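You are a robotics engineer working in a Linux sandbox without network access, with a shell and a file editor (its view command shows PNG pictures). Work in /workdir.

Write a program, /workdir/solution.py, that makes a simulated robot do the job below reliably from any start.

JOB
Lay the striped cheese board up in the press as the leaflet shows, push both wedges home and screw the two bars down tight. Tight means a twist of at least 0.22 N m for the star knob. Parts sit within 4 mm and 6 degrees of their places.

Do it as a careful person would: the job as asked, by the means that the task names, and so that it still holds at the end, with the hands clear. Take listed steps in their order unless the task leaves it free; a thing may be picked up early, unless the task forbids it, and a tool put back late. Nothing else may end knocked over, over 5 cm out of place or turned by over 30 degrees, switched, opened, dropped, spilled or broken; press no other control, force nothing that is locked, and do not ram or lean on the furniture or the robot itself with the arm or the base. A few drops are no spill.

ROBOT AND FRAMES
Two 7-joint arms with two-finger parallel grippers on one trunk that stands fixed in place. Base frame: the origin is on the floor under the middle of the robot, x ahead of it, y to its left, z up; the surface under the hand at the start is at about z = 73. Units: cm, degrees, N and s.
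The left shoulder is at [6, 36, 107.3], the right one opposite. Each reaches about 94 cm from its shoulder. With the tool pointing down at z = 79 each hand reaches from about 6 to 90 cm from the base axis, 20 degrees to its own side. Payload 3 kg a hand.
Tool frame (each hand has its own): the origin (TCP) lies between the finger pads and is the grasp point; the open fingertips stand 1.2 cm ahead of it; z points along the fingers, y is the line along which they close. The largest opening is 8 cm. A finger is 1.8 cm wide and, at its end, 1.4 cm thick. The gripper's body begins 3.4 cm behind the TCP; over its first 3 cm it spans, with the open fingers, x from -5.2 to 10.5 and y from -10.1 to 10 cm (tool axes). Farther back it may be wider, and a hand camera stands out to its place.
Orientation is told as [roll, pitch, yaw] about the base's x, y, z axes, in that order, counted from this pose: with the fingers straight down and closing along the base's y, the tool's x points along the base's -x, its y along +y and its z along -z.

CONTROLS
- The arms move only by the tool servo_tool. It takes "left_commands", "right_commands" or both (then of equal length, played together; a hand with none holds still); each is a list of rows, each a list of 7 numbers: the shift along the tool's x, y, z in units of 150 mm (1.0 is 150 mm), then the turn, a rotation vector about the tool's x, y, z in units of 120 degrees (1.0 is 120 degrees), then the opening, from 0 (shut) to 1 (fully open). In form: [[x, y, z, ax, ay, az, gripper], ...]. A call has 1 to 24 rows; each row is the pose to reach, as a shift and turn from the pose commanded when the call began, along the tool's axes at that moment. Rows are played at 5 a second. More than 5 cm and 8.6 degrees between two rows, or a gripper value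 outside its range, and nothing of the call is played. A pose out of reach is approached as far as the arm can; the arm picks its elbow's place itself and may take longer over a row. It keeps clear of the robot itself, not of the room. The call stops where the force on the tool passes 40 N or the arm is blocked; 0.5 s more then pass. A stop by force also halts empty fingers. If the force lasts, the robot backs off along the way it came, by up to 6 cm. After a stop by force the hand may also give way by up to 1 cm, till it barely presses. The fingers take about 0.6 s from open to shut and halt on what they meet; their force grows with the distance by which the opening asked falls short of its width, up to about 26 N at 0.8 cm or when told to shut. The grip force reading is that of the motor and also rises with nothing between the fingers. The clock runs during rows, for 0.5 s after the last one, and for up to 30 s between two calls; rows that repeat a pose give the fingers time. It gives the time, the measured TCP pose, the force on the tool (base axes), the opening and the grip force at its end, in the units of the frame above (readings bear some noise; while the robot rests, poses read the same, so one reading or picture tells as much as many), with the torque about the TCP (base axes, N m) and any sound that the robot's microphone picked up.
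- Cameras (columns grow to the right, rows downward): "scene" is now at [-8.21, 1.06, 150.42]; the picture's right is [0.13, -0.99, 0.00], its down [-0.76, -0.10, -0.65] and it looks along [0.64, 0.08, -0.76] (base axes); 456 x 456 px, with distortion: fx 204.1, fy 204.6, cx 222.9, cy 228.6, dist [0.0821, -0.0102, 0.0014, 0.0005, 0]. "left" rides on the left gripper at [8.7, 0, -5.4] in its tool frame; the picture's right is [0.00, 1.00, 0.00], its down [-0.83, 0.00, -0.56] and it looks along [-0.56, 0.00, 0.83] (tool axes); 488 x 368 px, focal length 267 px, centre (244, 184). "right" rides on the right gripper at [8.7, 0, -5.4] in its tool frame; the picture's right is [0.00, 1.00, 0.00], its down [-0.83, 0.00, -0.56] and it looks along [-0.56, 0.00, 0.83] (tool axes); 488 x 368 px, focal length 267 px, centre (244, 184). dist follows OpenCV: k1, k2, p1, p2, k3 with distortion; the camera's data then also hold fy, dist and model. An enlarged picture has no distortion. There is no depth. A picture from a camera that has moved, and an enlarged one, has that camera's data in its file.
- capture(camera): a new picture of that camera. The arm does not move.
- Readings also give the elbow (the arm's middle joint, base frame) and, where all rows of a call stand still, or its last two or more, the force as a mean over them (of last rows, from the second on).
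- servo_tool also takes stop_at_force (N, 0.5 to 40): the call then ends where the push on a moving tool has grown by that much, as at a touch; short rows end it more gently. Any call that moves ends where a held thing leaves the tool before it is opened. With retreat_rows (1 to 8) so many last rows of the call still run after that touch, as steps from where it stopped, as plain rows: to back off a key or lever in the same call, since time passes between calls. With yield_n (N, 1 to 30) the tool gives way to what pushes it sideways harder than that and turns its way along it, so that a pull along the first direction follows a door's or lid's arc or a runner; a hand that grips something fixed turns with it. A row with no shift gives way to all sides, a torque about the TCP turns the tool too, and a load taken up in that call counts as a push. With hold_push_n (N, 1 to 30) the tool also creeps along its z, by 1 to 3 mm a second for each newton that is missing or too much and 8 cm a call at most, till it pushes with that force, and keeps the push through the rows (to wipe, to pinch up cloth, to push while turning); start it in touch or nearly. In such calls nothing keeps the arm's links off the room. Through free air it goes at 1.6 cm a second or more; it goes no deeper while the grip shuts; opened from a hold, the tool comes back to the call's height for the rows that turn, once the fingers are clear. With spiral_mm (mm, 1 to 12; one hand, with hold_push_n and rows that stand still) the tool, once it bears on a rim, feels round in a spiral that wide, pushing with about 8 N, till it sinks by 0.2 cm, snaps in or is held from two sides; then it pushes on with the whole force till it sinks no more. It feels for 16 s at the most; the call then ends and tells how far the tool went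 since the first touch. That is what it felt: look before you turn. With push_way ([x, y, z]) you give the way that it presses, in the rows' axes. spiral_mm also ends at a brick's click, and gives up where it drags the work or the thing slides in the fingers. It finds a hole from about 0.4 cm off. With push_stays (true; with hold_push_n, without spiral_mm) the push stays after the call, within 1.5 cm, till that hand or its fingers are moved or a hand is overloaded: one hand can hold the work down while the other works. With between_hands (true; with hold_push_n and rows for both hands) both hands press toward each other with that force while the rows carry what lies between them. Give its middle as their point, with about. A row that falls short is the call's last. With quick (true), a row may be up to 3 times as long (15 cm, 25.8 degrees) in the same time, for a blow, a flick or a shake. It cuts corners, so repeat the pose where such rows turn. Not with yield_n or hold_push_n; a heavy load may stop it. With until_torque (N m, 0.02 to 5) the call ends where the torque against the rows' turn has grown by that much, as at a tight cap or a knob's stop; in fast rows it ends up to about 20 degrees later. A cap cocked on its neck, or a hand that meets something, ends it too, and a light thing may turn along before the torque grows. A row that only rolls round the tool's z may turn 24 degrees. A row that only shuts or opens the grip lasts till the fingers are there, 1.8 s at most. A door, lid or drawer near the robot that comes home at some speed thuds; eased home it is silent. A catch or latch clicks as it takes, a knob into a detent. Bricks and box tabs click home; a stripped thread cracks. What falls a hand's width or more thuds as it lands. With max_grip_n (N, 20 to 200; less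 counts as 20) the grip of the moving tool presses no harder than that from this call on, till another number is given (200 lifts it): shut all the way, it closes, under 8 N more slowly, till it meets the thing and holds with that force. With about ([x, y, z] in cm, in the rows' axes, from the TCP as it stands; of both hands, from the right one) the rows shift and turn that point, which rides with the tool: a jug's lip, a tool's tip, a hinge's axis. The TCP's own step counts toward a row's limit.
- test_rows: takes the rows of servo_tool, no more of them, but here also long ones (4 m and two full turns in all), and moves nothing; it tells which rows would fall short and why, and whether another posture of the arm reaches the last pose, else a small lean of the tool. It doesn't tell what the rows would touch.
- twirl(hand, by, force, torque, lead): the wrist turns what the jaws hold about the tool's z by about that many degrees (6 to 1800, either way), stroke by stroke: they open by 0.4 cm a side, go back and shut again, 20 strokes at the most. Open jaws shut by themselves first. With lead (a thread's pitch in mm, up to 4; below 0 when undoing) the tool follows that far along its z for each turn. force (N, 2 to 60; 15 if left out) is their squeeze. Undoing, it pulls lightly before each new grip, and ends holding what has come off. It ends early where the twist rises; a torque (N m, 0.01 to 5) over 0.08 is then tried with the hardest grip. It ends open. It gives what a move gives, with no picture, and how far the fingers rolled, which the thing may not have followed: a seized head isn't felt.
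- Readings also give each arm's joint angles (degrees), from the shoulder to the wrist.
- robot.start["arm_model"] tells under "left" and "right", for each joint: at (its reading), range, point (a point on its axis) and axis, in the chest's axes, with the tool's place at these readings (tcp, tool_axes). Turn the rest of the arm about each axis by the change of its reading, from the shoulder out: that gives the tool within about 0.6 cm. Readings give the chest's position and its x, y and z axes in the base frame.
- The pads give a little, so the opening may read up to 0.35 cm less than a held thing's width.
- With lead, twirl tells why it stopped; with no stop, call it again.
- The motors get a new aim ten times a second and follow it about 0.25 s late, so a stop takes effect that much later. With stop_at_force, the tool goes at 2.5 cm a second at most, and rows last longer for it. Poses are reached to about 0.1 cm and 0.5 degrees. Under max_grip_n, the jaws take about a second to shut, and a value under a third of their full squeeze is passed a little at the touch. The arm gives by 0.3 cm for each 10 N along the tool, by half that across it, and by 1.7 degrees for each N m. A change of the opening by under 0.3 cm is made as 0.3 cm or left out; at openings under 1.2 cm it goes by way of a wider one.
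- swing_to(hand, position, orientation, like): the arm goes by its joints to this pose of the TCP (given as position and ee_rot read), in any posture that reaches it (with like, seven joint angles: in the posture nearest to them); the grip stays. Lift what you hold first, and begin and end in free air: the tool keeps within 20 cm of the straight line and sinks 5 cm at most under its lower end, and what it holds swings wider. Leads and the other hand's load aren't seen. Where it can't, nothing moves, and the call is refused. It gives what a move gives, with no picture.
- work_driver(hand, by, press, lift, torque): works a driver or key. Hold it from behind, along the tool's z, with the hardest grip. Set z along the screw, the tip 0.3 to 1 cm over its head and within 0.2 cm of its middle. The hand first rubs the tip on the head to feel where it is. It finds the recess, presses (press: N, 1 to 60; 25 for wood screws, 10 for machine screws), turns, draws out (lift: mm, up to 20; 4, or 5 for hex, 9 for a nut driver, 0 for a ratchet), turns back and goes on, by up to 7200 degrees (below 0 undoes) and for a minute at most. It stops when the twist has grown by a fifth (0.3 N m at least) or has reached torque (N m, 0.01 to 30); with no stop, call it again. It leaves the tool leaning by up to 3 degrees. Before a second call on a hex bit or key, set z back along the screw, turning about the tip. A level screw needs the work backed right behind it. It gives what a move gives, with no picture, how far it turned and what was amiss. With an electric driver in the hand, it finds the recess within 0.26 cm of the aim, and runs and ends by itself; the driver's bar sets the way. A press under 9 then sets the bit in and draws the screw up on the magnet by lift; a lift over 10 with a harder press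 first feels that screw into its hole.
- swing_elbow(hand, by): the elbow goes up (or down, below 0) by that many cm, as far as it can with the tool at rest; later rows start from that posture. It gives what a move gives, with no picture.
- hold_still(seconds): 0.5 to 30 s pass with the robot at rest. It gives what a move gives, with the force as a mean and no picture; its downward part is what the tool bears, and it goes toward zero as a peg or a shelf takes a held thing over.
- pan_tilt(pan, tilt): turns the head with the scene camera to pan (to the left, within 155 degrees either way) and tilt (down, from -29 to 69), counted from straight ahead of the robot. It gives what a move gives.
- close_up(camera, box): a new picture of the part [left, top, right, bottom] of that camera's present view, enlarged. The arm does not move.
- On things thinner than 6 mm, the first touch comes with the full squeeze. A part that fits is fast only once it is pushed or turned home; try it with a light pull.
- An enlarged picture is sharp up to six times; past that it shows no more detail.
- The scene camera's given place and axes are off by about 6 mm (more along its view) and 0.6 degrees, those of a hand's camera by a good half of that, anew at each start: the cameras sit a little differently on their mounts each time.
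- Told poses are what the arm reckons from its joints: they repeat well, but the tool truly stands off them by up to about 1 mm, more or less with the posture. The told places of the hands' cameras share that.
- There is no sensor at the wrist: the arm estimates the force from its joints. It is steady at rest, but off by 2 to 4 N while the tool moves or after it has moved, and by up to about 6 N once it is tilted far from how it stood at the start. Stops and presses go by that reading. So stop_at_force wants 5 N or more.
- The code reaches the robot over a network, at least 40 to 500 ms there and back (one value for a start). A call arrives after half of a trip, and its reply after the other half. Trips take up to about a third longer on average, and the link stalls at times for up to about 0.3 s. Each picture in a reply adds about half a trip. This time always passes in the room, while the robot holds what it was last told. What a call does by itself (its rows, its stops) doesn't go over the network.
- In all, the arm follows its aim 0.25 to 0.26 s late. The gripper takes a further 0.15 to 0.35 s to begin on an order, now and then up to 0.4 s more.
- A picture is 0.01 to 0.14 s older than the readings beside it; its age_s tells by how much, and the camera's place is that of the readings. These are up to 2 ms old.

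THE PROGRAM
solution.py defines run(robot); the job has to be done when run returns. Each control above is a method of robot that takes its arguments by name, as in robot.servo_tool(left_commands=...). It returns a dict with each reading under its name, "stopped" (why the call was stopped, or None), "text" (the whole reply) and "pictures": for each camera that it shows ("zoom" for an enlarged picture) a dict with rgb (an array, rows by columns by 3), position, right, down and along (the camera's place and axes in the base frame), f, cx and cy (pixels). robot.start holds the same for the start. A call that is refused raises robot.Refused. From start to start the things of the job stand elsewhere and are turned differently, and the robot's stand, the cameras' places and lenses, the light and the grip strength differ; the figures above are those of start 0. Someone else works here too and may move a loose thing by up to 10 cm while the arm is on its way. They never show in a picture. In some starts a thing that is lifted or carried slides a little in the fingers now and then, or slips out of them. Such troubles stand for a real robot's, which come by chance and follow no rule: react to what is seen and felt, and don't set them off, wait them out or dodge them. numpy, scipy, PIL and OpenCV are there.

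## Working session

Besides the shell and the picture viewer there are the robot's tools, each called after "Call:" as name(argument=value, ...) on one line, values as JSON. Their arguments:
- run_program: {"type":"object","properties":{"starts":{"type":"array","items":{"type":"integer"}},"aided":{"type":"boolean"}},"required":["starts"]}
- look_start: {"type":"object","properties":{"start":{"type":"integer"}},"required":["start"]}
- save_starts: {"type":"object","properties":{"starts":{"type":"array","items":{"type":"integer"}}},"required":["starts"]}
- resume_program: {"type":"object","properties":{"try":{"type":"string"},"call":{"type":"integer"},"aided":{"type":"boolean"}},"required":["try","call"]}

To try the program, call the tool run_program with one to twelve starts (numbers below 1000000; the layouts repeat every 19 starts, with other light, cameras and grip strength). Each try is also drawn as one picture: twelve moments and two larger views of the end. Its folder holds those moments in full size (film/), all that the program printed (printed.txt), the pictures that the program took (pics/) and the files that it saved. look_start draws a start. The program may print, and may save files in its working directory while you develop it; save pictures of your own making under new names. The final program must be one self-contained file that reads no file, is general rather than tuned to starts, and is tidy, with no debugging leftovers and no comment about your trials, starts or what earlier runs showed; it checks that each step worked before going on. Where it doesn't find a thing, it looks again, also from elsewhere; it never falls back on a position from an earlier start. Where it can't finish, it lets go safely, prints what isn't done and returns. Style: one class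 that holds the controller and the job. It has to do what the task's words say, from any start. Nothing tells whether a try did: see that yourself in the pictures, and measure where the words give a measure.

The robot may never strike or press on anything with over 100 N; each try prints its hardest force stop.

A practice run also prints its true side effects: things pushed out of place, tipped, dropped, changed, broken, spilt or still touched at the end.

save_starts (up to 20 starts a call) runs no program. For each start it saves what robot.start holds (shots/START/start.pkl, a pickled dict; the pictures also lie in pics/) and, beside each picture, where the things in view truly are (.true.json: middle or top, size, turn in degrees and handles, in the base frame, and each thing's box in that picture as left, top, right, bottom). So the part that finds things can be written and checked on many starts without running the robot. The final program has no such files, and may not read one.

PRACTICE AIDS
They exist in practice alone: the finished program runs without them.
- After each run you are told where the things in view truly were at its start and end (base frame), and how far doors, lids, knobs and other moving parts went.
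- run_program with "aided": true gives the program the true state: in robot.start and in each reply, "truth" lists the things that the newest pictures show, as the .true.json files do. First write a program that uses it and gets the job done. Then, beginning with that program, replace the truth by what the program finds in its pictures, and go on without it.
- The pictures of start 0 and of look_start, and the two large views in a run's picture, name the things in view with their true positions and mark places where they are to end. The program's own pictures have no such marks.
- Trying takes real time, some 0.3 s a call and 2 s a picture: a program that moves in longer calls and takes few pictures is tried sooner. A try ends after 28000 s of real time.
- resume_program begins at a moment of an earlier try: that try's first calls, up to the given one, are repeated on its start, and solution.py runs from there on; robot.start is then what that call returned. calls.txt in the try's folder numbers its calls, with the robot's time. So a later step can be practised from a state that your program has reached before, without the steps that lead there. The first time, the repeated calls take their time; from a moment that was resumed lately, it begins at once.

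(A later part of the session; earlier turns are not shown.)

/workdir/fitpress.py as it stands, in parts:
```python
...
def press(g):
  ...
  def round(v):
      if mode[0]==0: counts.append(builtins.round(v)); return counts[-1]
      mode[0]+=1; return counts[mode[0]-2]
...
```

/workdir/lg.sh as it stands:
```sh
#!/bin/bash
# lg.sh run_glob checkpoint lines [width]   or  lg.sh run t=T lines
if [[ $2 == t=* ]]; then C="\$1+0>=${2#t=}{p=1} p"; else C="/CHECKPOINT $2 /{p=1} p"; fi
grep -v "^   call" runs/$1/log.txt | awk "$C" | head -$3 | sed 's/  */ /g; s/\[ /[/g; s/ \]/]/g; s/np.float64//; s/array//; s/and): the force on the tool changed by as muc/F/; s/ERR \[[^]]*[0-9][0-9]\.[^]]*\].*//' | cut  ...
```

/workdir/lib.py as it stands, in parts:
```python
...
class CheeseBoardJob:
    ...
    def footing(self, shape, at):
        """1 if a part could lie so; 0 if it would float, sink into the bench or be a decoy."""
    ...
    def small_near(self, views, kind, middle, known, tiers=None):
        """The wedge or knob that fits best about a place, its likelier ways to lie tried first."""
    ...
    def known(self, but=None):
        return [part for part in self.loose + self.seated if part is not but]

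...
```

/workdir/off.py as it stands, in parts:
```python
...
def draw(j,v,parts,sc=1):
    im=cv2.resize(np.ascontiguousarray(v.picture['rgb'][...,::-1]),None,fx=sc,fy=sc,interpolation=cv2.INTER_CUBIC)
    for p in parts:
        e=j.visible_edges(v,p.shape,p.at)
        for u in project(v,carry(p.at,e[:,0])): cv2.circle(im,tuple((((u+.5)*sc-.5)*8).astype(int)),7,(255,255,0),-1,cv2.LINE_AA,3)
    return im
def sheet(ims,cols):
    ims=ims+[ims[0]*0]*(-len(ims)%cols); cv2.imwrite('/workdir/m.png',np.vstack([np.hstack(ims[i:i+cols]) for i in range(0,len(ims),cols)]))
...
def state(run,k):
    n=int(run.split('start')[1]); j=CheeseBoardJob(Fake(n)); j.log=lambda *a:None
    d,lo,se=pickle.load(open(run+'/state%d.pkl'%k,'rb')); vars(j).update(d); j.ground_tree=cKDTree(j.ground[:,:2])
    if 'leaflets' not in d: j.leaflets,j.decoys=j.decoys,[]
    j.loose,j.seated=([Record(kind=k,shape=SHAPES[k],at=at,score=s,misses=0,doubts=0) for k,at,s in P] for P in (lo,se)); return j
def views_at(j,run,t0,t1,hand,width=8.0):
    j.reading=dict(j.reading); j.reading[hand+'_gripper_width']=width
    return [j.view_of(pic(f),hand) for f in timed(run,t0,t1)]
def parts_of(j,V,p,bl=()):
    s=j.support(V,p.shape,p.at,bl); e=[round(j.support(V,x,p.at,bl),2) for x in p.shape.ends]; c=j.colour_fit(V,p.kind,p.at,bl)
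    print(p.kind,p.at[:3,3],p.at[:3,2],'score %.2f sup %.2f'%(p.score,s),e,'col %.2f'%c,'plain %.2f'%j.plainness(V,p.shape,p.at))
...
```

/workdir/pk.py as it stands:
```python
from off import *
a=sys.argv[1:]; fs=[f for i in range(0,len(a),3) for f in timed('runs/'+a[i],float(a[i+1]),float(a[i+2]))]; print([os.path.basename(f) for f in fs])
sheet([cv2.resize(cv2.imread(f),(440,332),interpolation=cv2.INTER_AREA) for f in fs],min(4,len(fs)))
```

View /workdir/m.png

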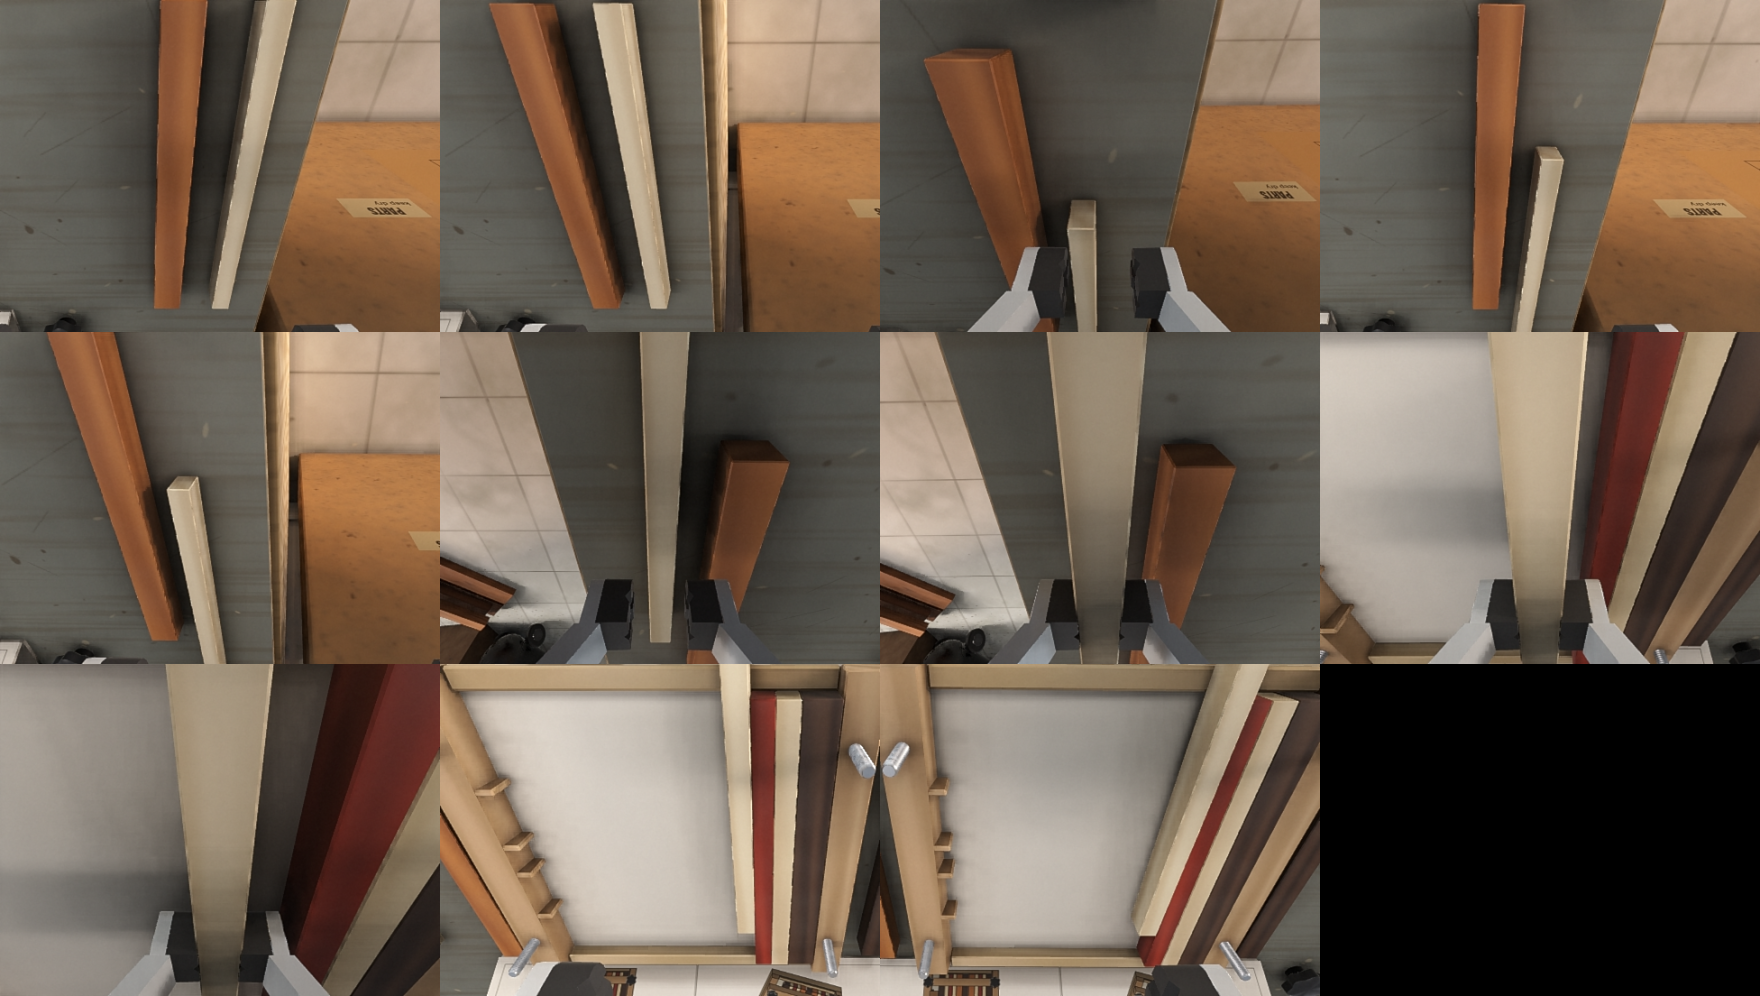

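```bash
cd /workdir; for r in runs/0[23]*; do n=$(ls $r/pics 2>/dev/null | wc -l); [ $n -gt 10 ] && echo -n "$r:$n "; done; echo; df -h /workdir | tail -1; grep -h " confirm " runs/032*/log.txt runs/029*/log.txt runs/028*/log.txt | sed 's/ERR.*//' | awk '{k=$3; s=$NF; a[k]=a[k]" "s} END{for(k in a) print k, a[k]}' | while read k r; do echo $k $(echo $r | tr ' ' '\n' | sort -n | head -12 | tr '\n' ' '); done; cat t70.py; cat ed.py
```

```text
runs/026_start3:26 runs/027_start3:36 runs/028_start13:714 runs/029_start13:532 runs/029_start29:504 runs/029_start31:550 runs/029_start38:524 runs/029_start40:550 runs/029_start51:534 runs/029_start52:526 runs/029_start53:570 runs/030_start31:14 runs/031_start100:566 runs/031_start102:510 runs/031_start107:166 runs/031_start108:538 runs/031_start111:474 runs/031_start95:518 runs/031_start97:562 runs/031_start99:506 runs/032_start101:478 runs/032_start103:508 runs/032_start104:542 runs/032_start107:670 runs/032_start109:532 runs/032_start110:558 runs/032_start96:1052 runs/032_start98:520 
/dev/vda        252G  4.2G   77G   6% /
wedge 0.54 0.54 0.6 0.64 0.65 0.65 0.66 0.66 0.67 0.67 0.68 0.68
orange 0.58 0.6 0.6 0.6 0.6 0.61 0.64 0.65 0.65 0.66 0.66 0.66
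brown 0.41 0.43 0.48 0.5 0.51 0.52 0.52 0.52 0.53 0.56 0.56 0.56
red 0.61 0.62 0.63 0.64 0.64 0.64 0.65 0.65 0.66 0.67 0.67 0.67
cream 0.41 0.41 0.49 0.53 0.53 0.54 0.61 0.61 0.62 0.62 0.62 0.63
knob 0.42 0.46 0.46 0.5 0.51 0.55 0.56 0.56 0.56 0.57 0.58 0.58
bar 0.51 0.54 0.57 0.58 0.62 0.62 0.62 0.63 0.63 0.64 0.64 0.64
from t69 import *
stress('new',CheeseBoardJob.regard_load); replay(CheeseBoardJob.regard_load,lim=(.25,.3)); replay(CheeseBoardJob.regard_load,('wedge','knob'),lim=(.25,.25))
import glob
def sub(a,b):
    fs=[f for f in glob.glob('/workdir/src/*.py') if a in open(f).read()]
    assert len(fs)==1,(a,fs)
    s=open(fs[0]).read(); assert s.count(a)==1,(a,s.count(a)); open(fs[0],'w').write(s.replace(a,b))
def redef(name,text):
    """replace a function or method (with its decorator) by text"""
    import re
    for f in glob.glob('/workdir/src/*.py'):
        s=open(f).read(); m=re.search(r'^( *)(@.*\n *)?def %s\('%name,s,re.M)
        if m:
            ind=len(m.group(1)); e=re.compile(r'\n+(?= {0,%d}\S)'%ind).search(s,m.end())
            end=e.start() if e else len(s.rstrip())
            open(f,'w').write(s[:m.start()]+text.strip('\n')+s[end:] if text else s[:m.start()].rstrip('\n')+s[end:]); return
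    assert 0,name
```

```bash
cd /workdir && grep -n "TROUBLE\|CHECKPOINT\|searching" runs/032_start96/log.txt | tail -40 | cut -c1-120
```

```text
25:202 CHECKPOINT 0 call 130
36:226 TROUBLE the brown slipped out
38:226 searching brown left
60:312 CHECKPOINT 1 call 194
80:368 CHECKPOINT 2 call 227
100:442 CHECKPOINT 3 call 263
120:503 CHECKPOINT 4 call 297
140:568 CHECKPOINT 5 call 332
160:635 CHECKPOINT 6 call 367
180:698 CHECKPOINT 7 call 401
200:770 CHECKPOINT 8 call 436
220:833 CHECKPOINT 9 call 470
240:904 CHECKPOINT 10 call 506
260:959 CHECKPOINT 11 call 539
281:1023 CHECKPOINT 12 call 571
293:1064 TROUBLE stopped in row 12 (right hand): the held thing left the tool; the commanded pose is now the measured on
296:1066 TROUBLE the wedge slipped out
298:1066 searching wedge right
333:1214 CHECKPOINT 13 call 658
353:1265 CHECKPOINT 14 call 687
373:1324 CHECKPOINT 15 call 718
399:1501 CHECKPOINT 16 call 752
434:1715 CHECKPOINT 17 call 802
469:1932 CHECKPOINT 18 call 856
478:1964 TROUBLE the knob slipped out
482:1972 searching knob left
483:1990 searching knob left
484:2054 searching knob right
485:2128 searching knob left
489:2223 searching knob right
490:2280 searching knob left
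495:2372 searching knob right
497:2428 searching knob left
498:2458 searching knob left
503:2541 searching knob right
504:2597 searching knob left
505:2661 searching knob right
509:2760 searching knob left
518:2851 searching knob right
```

```bash
cd /workdir && ./lg.sh 032_start96 18 62 170 | grep -v joints; python3 pk.py 032_start96 1950 1973; ls runs/032_start96/ runs/032_start96/film | tr '\n' ' '; awk '$2>1955 && $2<1975' runs/032_start96/calls.txt
```

```text
1932 CHECKPOINT 18 call 856
1932 STEP knob [-8.22 -12.27 5.75]
1942 inspected knob [91.48 31.27 75.24] [0.99 0.15 0.] [-0. -0. 1.] 0.62 
1954 last look left [0.11 -0. 0.] 0.62 cost 32.41 rot [18.3, -31.4, -76.8] grip [0.48 0. 1.75]
1961 closed 1.22 3.56 [-0.01 -0.03 0.01]
1964 TROUBLE the knob slipped out
1964 straighten left [-21.2, 77.8, 39.0, 56.7, -13.1, 29.7, -79.6]
1972 straightened [-29.7, -30.2, 7.1, 153.1, 4.3, 57.0, -25.9] None
1972 searching knob left
1990 searching knob left
2054 searching knob right
2128 searching knob left
2223 inspected knob [92.04 28.4 75.41] [-0.8 -0.6 -0.] [-0.47 0.62 0.63] 0.31 
2223 searching knob right
2280 searching knob left
2372 inspected knob [101.55 32.22 74.39] [0.01 -0.99 0.13] [0.49 0.12 0.87] 0.33 
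2372 decoy knob [101.55 32.22 74.39]
2372 searching knob right
2428 searching knob left
2458 searching knob left
2541 inspected knob [101.35 31.71 75.36] [0.11 0.99 -0.09] [0.65 -0. 0.76] 0.35 
2541 decoy knob [101.35 31.71 75.36]
2541 searching knob right
2597 searching knob left
2661 searching knob right
2760 inspected knob [17.4 -18.04 76.61] [1. -0.06 -0.08] [-0. -0.81 0.58] 0.26 
2760 searching knob left
2844 inspected knob [101.94 37.85 75.02] [-0.01 1. 0.] [0.78 0.01 0.63] 0.23 
2844 decoy knob [101.94 37.85 75.02]
2851 inspected knob [102.86 34.59 74.03] [0.02 1. -0.] [0.78 -0.01 0.63] 0.26 
2851 decoy knob [102.86 34.59 74.03]
2851 searching knob right
2907 Traceback (most recent call last):
 File "solution.py", line 2139, in run
 self.carry_out(step)
 ~~~~~~~~~~~~~~^^^^^^
 File "solution.py", line 2102, in carry_out
 self.advance(step)
 ~~~~~~~~~~~~^^^^^^
 File "solution.py", line 2088, in advance
 raise RuntimeError(f"no {step.kind} is to be found")
RuntimeError: no knob is to be found

['928_left.png', '937_left.png']
runs/032_start96/: calls.txt film film.png log.txt pics printed.txt solution.py state0.pkl state1.pkl state10.pkl state11.pkl state12.pkl state13.pkl state14.pkl state15.pkl state16.pkl state17.pkl state18.pkl state2.pkl state3.pkl state4.pkl state5.pkl state6.pkl state7.pkl state8.pkl state9.pkl  runs/032_start96/film: 00_0s.png 01_65s.png 02_116s.png 03_264s.png 04_409s.png 05_703s.png 06_868s.png 07_1191s.png 08_1511s.png 09_2188s.png 10_2555s.png 11_2923s.png 863 1955.2 s servo_tool
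864 1956.2 s servo_tool
865 1957.2 s servo_tool
866 1959.2 s servo_tool
867 1961.3 s servo_tool
868 1963.0 s servo_tool
869 1964.4 s servo_tool
870 1964.7 s capture
871 1970.6 s servo_tool
872 1972.4 s swing_to
873 1974.4 s servo_tool
```

View /workdir/m.png

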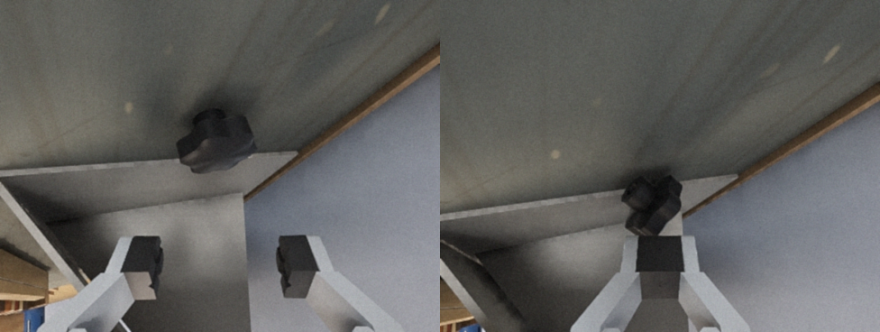

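```bash
cd /workdir && cat > t80.py <<'E'
from off import *
run='runs/032_start96'; j=state(run,18)
print(j.press[:3,3]); L=j.leaflets; print(np.unique(L[:,1].round(1))[[0,-1]], [ (y) for y in np.unique(L[:,1].round(1)) if 20<y<40])
V=views_at(j,run,2200,2223.5,'left')[-2:]
print([v.camera[:3,3] for v in V])
p=j.small_near(V,'knob',np.array([92,28.4,75.4]),j.known()); parts_of(j,V,p); print(j.footing(p.shape,p.at))
L0=j.leaflets; j.leaflets=L0[:1]
q=j.small_near(V,'knob',np.array([92,28.4,75.4]),j.known()); parts_of(j,V,q); print(j.footing(q.shape,q.at)); j.leaflets=L0; print(j.footing(q.shape,q.at))
W=views_at(j,run,1973,1990,'left'); print(len(W),[v.camera[:3,3].round() for v in W])
ims=[draw(j,v,[q]) for v in V+W]
sheet([cv2.resize(i,(440,332)) for i in ims]+[cv2.resize(cv2.imread(run+'/film/11_2923s.png'),(440,332))],4)
E
python3 t80.py; grep -h -A6 "inspected knob \[ *9[01]\.[0-9]* *3" runs/0*_start{1,20,39,58,77,96}/log.txt 2>/dev/null | grep -v joints | cut -c1-150 | head -30
```

```text
[66.18  6.25 76.87]
[-89.9  26.9] [np.float64(20.6), np.float64(21.3), np.float64(22.0), np.float64(22.7), np.float64(23.4), np.float64(24.1), np.float64(24.8), np.float64(25.5), np.float64(26.2), np.float64(26.9)]
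[array([75.46, 45.15, 93.6 ]), array([75.89, 32.16, 95.95])]
knob [92.42 28.49 75.46] [0.42 0.05 0.91] score 0.37 sup 0.38 [] col 0.91 plain 0.96
1.0
knob [92.42 28.49 75.46] [0.42 0.05 0.91] score 0.37 sup 0.38 [] col 0.91 plain 0.96
1.0
1.0
5 [array([ 72.,  22., 109.]), array([ 67.,  29., 109.]), array([ 72.,  36., 109.]), array([ 63.,  36., 110.]), array([ 58.,  29., 110.])]
170 inspected knob [91.6  31.36 75.26] [ 0.99  0.15 -0.  ] [ 0. -0.  1.] 0.66 ERR [ -0.9  -12.04  -0.04] yaw 87.0 tilt 0
   call 136 {'1.31 times; it has an f, cx and cy of its own': ''} None
   call 138 {'1.31 times; it has an f, cx and cy of its own': ''} None
176 inspected brown [68.77 37.65 75.25] [-1.   -0.01  0.  ] [0.   0.01 1.  ] 0.44 ERR [-0.03  0.05 -0.05] yaw -89.0 tilt 0
176 CHECKPOINT 0 call 138
176 STEP brown [ 0.  10.1  1.1]
176 straighten right [17.8, -37.8, -38.4, 152.1, -25.4, 61.6, -1.9]
--
2123 inspected knob [91.6  31.37 75.29] [ 0.99  0.15 -0.  ] [ 0. -0.  1.] 0.66 ERR [ -0.9  -12.03  -0.01] yaw 87.0 tilt 0
2123 drag knob [1. 0. 0.] -10.27 (np.float64(-109.99999999999999), array([ -1.89, -34.95,   0.  ]))
--
164 inspected knob [91.59 31.34 75.36] [ 0.99  0.15 -0.  ] [ 0. -0.  1.] 0.66 ERR [ -0.91 -12.06   0.06] yaw 87.0 tilt 0
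164 CHECKPOINT 0 call 130
164 STEP knob [ 8.22 12.27  5.75]
164 straighten right [17.9, -38.1, -38.6, 152.1, -25.5, 61.9, -1.6]
168 straightened [-29.3, -30.4, 6.7, 153.4, 4.2, 56.7, -26.0] None
   call 133 {'2.22 times; it has an f, cx and cy of its own': ''} None
--
547 inspected knob [91.59 31.33 75.38] [ 0.99  0.15 -0.  ] [ 0. -0.  1.] 0.65 ERR [33.49 12.93 -7.82] yaw -123.0 tilt 0
547 drag knob [-0.71  0.71  0.  ] 2.61 8.0 (np.float64(59.999999999999964), array([ -0.82, -14.98,   0.  ]))
   call 320 {'stopped in row 17 (left hand)': "the force on the tool changed by as much as was asked; the commanded pose now lies on the row's line, a
587 dragged [-3.6   3.52 -0.01] 0.08 [ 2.2 -6.3  6.9] None
   call 324 {'2.22 times; it has an f, cx and cy of its own': ''} None
   call 326 {'2.22 times; it has an f, cx and cy of its own': ''} None
595 inspected knob [90.98 32.34 75.61] [-0.39 -0.79  0.47] [-0.49  0.61  0.62] 0.62 ERR [32.88 13.94 -7.59] yaw -123.0 tilt 0
595 drag knob [-0.71  0.71  0.  ] 1.33 8.0 (np.float64(-72.00000000000003), array([-15.87, -42.11,   0.  ]))
   call 329 {'stopped in row 18 (left hand)': "the force on the tool changed by as much as was asked; the commanded pose now lies on the row's line, a
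635 dragged [-3.78  3.82 -1.43] -0.18 [ 1.2 -0.6 -1.2] None
   call 333 {'2.22 times; it has an f, cx and cy of its own': ''} None
   call 335 {'2.22 times; it has an f, cx and cy of its own': ''} None
```

View /workdir/m.png

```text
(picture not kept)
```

```bash
cd /workdir && cat src/67_regrip.py src/60_room.py
```

```text
    # ---------------------------------------------------------------- parts that lie badly

    def ways_out(self, hand, part):
        """Level directions that bring a part into the open and within reach, the best first."""
        skin = carry(part.at, part.shape.skin)
        others = self.obstacles(part.at[:3, 3], 200, part).points
        fixed = np.vstack([self.ground, self.clutter, carry(self.press, PRESS.skin)]
                          + [carry(other.at, other.shape.skin) for other in self.seated])
        trees = [(cKDTree(points[points[:, 2] > skin[:, 2].min() + height, :2]), enough, weight)
                 for points, height, enough, weight in (
                     (fixed, 0.7, 3, 1.0), (others, 0.7, 3, 0.3), (others, 6, 12, 0.3))]

        def openness(points):
            reach = np.linalg.norm((points.mean(0) - self.shoulder[hand])[:2])
            return (sum(weight * np.minimum(tree.query(points[:, :2])[0], enough).mean()
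                        for tree, enough, weight in trees)
                    + 0.5 * self.ground_at(points)[1].mean() - 0.3 * max(reach - 76, 0))

        def merit(way):
            lengthwise = abs(way @ part.at[:3, 0]) * bool(part.shape.ends)
            return sum(openness(skin + way * k) for k in (1, 2, 3, 4.5)) - 1.5 * lengthwise

        return sorted(np.insert(circle(1, 24), 2, 0, 1), key=merit, reverse=True)[:7]

    def dragging(self, hand, part, way):
        """The pose and opening with which a fingertip bears on a part, with room to draw it."""
        skin, obstacles = carry(part.at, part.shape.skin), self.obstacles(part.at[:3, 3], 34, part)
        top = np.r_[skin[skin[:, 2] > skin[:, 2].max() - 0.7, :2].mean(0), skin[:, 2].max()]
        if part.shape.ends:
            top = part.at[:3, 3] + UP * (np.abs(part.at[2, 1:3]) @ part.shape.half[1:])
        outward, best = unit(np.cross(UP, self.shoulder[hand] - top)), None
        for lean, askew, yaw, behind, (opening, pieces) in itertools.product(
                (0, 15, 28, 37, 45), (0, -18, 18), range(0, 360, 12),
                (-0.3,) if part.shape.ends else (0.7, 0, -0.7),
                ((0, (0, 2)), (WIDEST, (0,)), (WIDEST, (2,)))):
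            tool = self.hand_pose((0, 0, 0), yaw, turn(UP * askew) @ outward * lean)
            tips = carry(tool, np.vstack([hand_shape(opening).solids[k][0] for k in pieces]))
            low = tips[:, 2].min()
            tool[:3, 3] = top - behind * way - np.r_[tips[tips[:, 2] < low + 0.15, :2].mean(0), low]
            cost = (lean / 100 + 0.1 * bool(opening) + 0.5 * abs(tool[2, 1]) - 0.7 * behind
                    + 0.3 * max(self.stretch(hand, tool) + 1.5 - WRIST_REACH, 0))
            if best and best.cost <= cost or not self.comfortable(hand, tool):
                continue
            for care, weight in ((0.5, 3), (1.2, 0.5), (2.2, 0.2)):
                room = min(self.headroom(pose(way * k) @ tool, opening, obstacles, care) + k / 4
                           for k in (0, 4.5))
                cost += weight * np.clip(0.5 - room, 0, 2.5)
            if cost < (best.cost if best else 6):
                best = Record(tool=tool, opening=opening, way=way, cost=cost)
        return best

    def drag(self, part):
        """Draws a hemmed-in part into the open with a fingertip on its top.

        It is then looked for like a lost one, since its neighbours may have moved along.
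        """
        hand = self.nearest_hand(part.at)
        self.lost, part.misses, self.blocked = part, 0, []
        plans = (self.dragging(hand, part, way) for way in self.ways_out(hand, part))
        plan = next(filter(None, plans), None)
        if plan is None:
            raise InterruptedError(f"a {part.kind} lies where no hand can get at it")
        self.log("drag", part.kind, plan.way, plan.cost, plan.opening, self.heading(hand, plan.tool)[:2])  # DEV
        self.opening[hand] = plan.opening
        self.travel(hand, raised(plan.tool, 3))
        self.touch(hand, raised(plan.tool, -1.5), 5, 0.2)
        start = self.tool(hand)
        stroke = np.r_[0, 0:4.6:0.35, 4.2:2.2:-0.35] if part.shape.ends else np.r_[0, 0:5.5:0.3]
        self.play(hand, [pose(plan.way * k) @ start for k in stroke],
                  hold_push_n=7, push_way=(-start[2, :3]).tolist())
        self.log("dragged", (self.tool(hand) - plan.tool)[:3, 3], (start - plan.tool)[2, 3], self.force(hand), self.reading["stopped"])  # DEV
        self.move(hand, raised(self.tool(hand), 3), 1.0)
        part.at = pose(plan.way * 0.8 * stroke[-1]) @ part.at

    def hand_over(self):
        """Passes a beam to the other hand, which takes it by its other two faces."""
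        giver, part, shape = self.held.hand, self.held.part, self.held.part.shape
        taker, offset = OTHER[giver], -self.held.grip[0, 3]
        lean = np.array([SIDE[giver] * 45, 0, 0])
        self.travel(giver, self.hand_pose((50 + offset, 0, BENCH + 24), 180, -lean))
        self.regard_load()
        at = self.tool(giver) @ self.held.grip
        wanted = inverse(self.hand_pose((0, 0, 0), 0, lean)) @ at
        grasp = min((self.grasp_in(shape, stance, max(shape.offset, 9.5 - offset), shape.depth)
                     for stance in shape.stances),
                    key=lambda grasp: np.linalg.norm(turn_of(wanted @ grasp.tool)))
        self.opening[taker] = grasp.width + 1.2
        self.go_over(taker, at @ grasp.tool @ pose((0, 0, -14)))
        self.settle(taker, at @ grasp.tool @ pose((0, 0, -3)))
        if not self.touch(taker, at @ grasp.tool, 9, 0.45):
            self.jaws(taker, 0, max_grip_n=200)
        self.log("handover", self.width(taker), grasp.width, self.reading[taker + "_ee_rot"], self.force(taker), self.force(giver))  # DEV
        if abs(self.width(taker) - grasp.width) < 0.5:
            self.held = Record(**vars(grasp), hand=taker, part=part)
        empty = OTHER[self.held.hand]
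        self.jaws(empty, max(self.width(empty), grasp.width) + 1.2)
        self.move(empty, self.tool(empty) @ pose((0, 0, -14)), 2.0)
        self.park(empty)
        self.regard_load()

    def free_spots(self, shape, axes, near):
        """Poses in which a part, so turned, would lie on bare level ground; the nearest first."""
        spots = self.level_grid((34, -46), (80, 47), 2.0, 0).reshape(-1, 3)
        outline = thinned(shape.skin @ axes.T * (1, 1, 0), 2.0)
        outline = thinned((outline[:, None] + corners((-1.5, -1.5, 0), (1.5, 1.5, 0)))
                          .reshape(-1, 3), 2.0)
        points = (spots[:, None] + outline).reshape(-1, 3)
        heights, seen = (values.reshape(len(spots), -1) for values in self.ground_at(points))
        gaps = cKDTree(self.obstacles(near, 200).points[:, :2]).query(points[:, :2])[0]
        gaps = gaps.reshape(len(spots), -1).min(1)
        spots[:, 2] = np.median(heights, 1) - (shape.points @ axes.T)[:, 2].min()
        costs = (np.linalg.norm(spots - near, axis=1) + 60 * np.ptp(heights, axis=1)
                 + 60 * (1 - seen.mean(1)) - 8 * np.minimum(gaps, 3))
        low, high = np.percentile(self.ground[:, :2], (1, 99), axis=0)
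        inside = ((points[:, :2] > low) & (points[:, :2] < high - 3)).reshape(len(spots), -1).all(1)
        fit = inside & (gaps > 1.1) & (np.ptp(heights, axis=1) < 0.8) & (seen.mean(1) > 0.6)
        return [pose(spot, axes) for spot in spots[fit][np.argsort(costs[fit])]]

    @staticmethod
    def ways_to_rest(shape, grip):
        """How a part so gripped can be laid on level ground, the most nearly upright way first.

        Each way is given as its cost and as the upward direction in the tool's frame.
        """
        ups, ways = shape.ups @ grip[:3, :3].T, [(200, -UP)]
        tilts = arccos(np.max([shape.ups @ twin[:3, 2] for twin in shape.twins], 0))
        for ease in (0, 6, 12):
            leans = np.radians(np.maximum(arccos(-ups[:, 2:]) - ease, 0))
            eased = np.sin(leans) * unit(ups * (1, 1, 0)) - np.cos(leans) * UP
            spare = ((hand_shape(0).body @ eased.T).min(0)
                     - (carry(grip, shape.points) @ eased.T).min(0))
            costs = tilts + ease + 17 * leans[:, 0] + 4 * np.maximum(1.5 - spare, 0)
            fit = (leans[:, 0] < 1) & (spare > 0.35)
            ways += zip(costs[fit], eased[fit])
        return sorted(ways, key=lambda way: way[0])

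    def resting_poses(self, step):
        """Places to put the held part down where the hand that is to seat it can take it."""
        held, shape, seat = self.held, self.held.part.shape, self.press @ step.seat
        shoulders = np.array([self.shoulder[hand] for hand in (held.hand, self.nearest_hand(seat))])
        near = shoulders.mean(0) * (1, 0.7, 0) + (52, 0, BENCH)

        def strain(tool):
            along = abs((tool @ held.grip)[:3, 0] @ seat[:3, 0]) * bool(shape.ends)
            return self.winding(held.hand, pose(near) @ tool) / 150 - along + abs(tool[0, 2])

        def handy(at):
            reaches = np.linalg.norm((shoulders - at[:3, 3])[:, :2], axis=1)
            return (37 < reaches.min() and reaches.max() < 75
                    and self.comfortable(held.hand, at @ inverse(held.grip)))

        for _, up in self.ways_to_rest(shape, held.grip):
            way = self.hand_pose((0, 0, 0), 0, swing(FINGERS_DOWN @ up, UP))
            for tool in sorted((turned(way, UP * yaw) for yaw in range(0, 360, 30)), key=strain):
                spots = self.free_spots(shape, (tool @ held.grip)[:3, :3], near)
                yield from itertools.islice(filter(handy, spots), 25)

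    def put_aside(self, step):
        """Sets the held part down in the open, to be taken anew."""
        held = self.held
        for at in self.resting_poses(step):
            tool = at @ inverse(held.grip)
            if self.headroom(tool, held.width + 1, self.obstacles(at[:3, 3], 34)) > 0:
                break
        else:
            if not held.part.shape.ends:
                raise RuntimeError(f"there is no room to put a {held.part.kind} down")
            self.hand_over()
            return
        self.log("put aside", at[:3, 3], at[:3, 2], self.heading(held.hand, tool)[:2])  # DEV
        self.travel(held.hand, raised(tool, 5))
        self.regard_load()
        if not close(at, tool @ held.grip, 0.6, 6):
            return
        self.touch(held.hand, raised(tool, 0.6), 8, 0.5)
        self.touch(held.hand, raised(self.tool(held.hand), -1.4), 5, 0.2)
        if self.width(held.hand) < 0.8:
            raise InterruptedError(f"the {held.part.kind} slipped out")
        if self.tool(held.hand)[2, 3] > tool[2, 3] + 1.3:
            self.clutter = np.vstack([self.clutter, carry(at, held.part.shape.skin)])
            raise InterruptedError("something lies where the bench was bare")
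        held.part.at = self.tool(held.hand) @ held.grip
        self.loose.append(held.part)
        self.let_go(held.hand)

    def change_grip(self, step):
        shape, grip = self.held.part.shape, self.held.grip
        if shape.ends and max(-(grip @ twin)[2, 2] for twin in shape.twins) < 0.5:
            self.hand_over()
        else:
            self.put_aside(step)

    # ---------------------------------------------------------------- keeping clear of things

    def obstacles(self, centre, radius, but=None):
        """Points of all things near a place, each with how wide a berth it needs."""
        known = np.vstack([carry(self.press, PRESS.skin)]
                          + [carry(part.at, part.shape.skin) for part in self.known(but)])
        points = np.vstack([known, self.clutter])
        berths = np.r_[np.full(len(known), 0.25), np.full(len(self.clutter), 0.9)]
        near = np.linalg.norm(points[:, :2] - centre[:2], axis=1) < radius
        return Record(points=points[near], berths=berths[near])

    def headroom(self, tool, opening, obstacles, care=1.0, load=None):
        """How far a hand, with the load that it may hold, could sink before it met something."""
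        shape = hand_shape(round(opening, 1))
        solids = list(shape.solids)
        low = np.vstack([carry(tool, shape.body) - 0.3 * UP,
                         carry(tool, shape.fingers) + 0.15 * UP])
        if load:
            solids.append((carry(load.grip, load.part.shape.points),
                           moved_planes(load.grip, load.part.shape.hull)))
            low = np.vstack([low, carry(tool, solids[-1][0])])
        rooms = [np.min(low[:, 2] - self.ground_at(low)[0])]
        for k, (piece, planes) in enumerate(solids):
            (west, south, _), (east, north, _) = np.sort(carry(tool, piece), 0)[[0, -1]]
            x, y, _ = obstacles.points.T
            under = (x > west - 3) & (x < east + 3) & (y > south - 3) & (y < north + 3)
            if under.any():
                rooms.append(room_below(moved_planes(tool, planes), obstacles.points[under],
                                        care * (obstacles.berths[under] + 0.5 * (k >= 4))))
        return min(rooms)

    def comfortable(self, hand, tool):
        """Whether an arm takes a pose with its wrist well bent, and inside the bench's far edge."""
        outward = (tool[:3, 3] - self.shoulder[hand]) * (1, 1, 0)
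        lean = 90 - angle_between(outward, tool[:3, 2])
        return (FOLDED < self.stretch(hand, tool) < WRIST_REACH
                and self.winding(hand, tool) < 148
                and carry(tool, hand_shape(0).body)[:, 0].max() < self.far_edge
                and lean < max(np.linalg.norm(outward) - 35, 12))

    def parking(self, hand):
        return self.hand_pose((40, 50 * SIDE[hand], OVERHEAD), 0)

    def park(self, hand):
        if not close(self.parking(hand), self.tool(hand), 2, 10):
            self.go_over(hand, self.parking(hand))

    def straighten(self, hand):
        """Brings the elbow back on top, since it creeps sideways over many moves."""
        if abs(self.reading[hand + "_joint angles"][2]) < 35:
            return
        self.log("straighten", hand, self.reading[hand + "_joint angles"])  # DEV
        with contextlib.suppress(InterruptedError):
            self.park(hand)
        if self.tool(hand)[2, 3] > OVERHEAD - 8:
            with contextlib.suppress(self.robot.Refused):
                self.reading = self.robot.swing_to(
                    hand=hand, position=self.parking(hand)[:3, 3].tolist(), orientation=[0, 0, 0],
                    like=PARKED_JOINTS)
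            self.log("straightened", self.reading[hand + "_joint angles"], self.reading["stopped"])  # DEV

    def travel(self, hand, goal):
        """Sends the other hand out of the way, then goes to a pose in free air."""
        self.park(OTHER[hand])
        self.go_over(hand, goal)

    def go_over(self, hand, goal):
        """Goes up, across at the lowest height that clears everything, and down to a pose."""
        start = self.tool(hand)
        ends = np.array([start[:3, 3], goal[:3, 3]])
        obstacles = self.obstacles(ends.mean(0), np.linalg.norm(ends[1] - ends[0]) / 2 + 28)
        load = self.held if self.held and self.held.hand == hand else None
        opening = max(self.width(hand), self.opening[hand])
        spare = 4.5 if load and load.part.shape.ends else 2.3
        height = max(at[2, 3] + spare - self.headroom(at, opening, obstacles, 2, load)
                     for at in [start] + self.line(hand, start, goal, 2.0))
        stops = [start] + [raised(at, max(height - at[2, 3], 0)) for at in (start, goal)] + [goal]
        poses = [self.within_reach(hand, at, -0.1)
                 for a, b, step in zip(stops, stops[1:], (2.5, 4.0, 2.0))
                 for at in self.line(hand, a, b, step)]
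        if not self.play(hand, poses + poses[-1:]):
            raise InterruptedError(self.reading["stopped"] or f"the {hand} arm falls short")

    def hover(self, hand, tool):
        """Goes as near to a pose as the hand can safely get."""
        tool = self.within_reach(hand, tool)
        room = self.headroom(tool, self.opening[hand], self.obstacles(tool[:3, 3], 20), 2)
        self.travel(hand, raised(tool, max(2.4 - room, 0)))

    def look_from(self, hand, eye, points):
        """An enlarged view of some points from about that place."""
        self.opening[hand] = WIDEST
        self.hover(hand, pose(eye, FINGERS_DOWN) @ pose(-CAMERA_MOUNT[:3, 3]))
        return self.picture(hand, points)

    def touch(self, hand, goal, force=6, step=0.3):
        """Moves gently toward a pose; True if the hand met something on the way."""
        return not self.move(hand, goal, step, stop_at_force=force)

    def let_go(self, hand, by=1.0):
        """Opens a little and draws the fingers out along themselves, then upward."""
        self.jaws(hand, self.width(hand) + by)
        self.held = None
        self.move(hand, raised(self.tool(hand) @ pose((0, 0, -2)), 2.5), 1.0)
```

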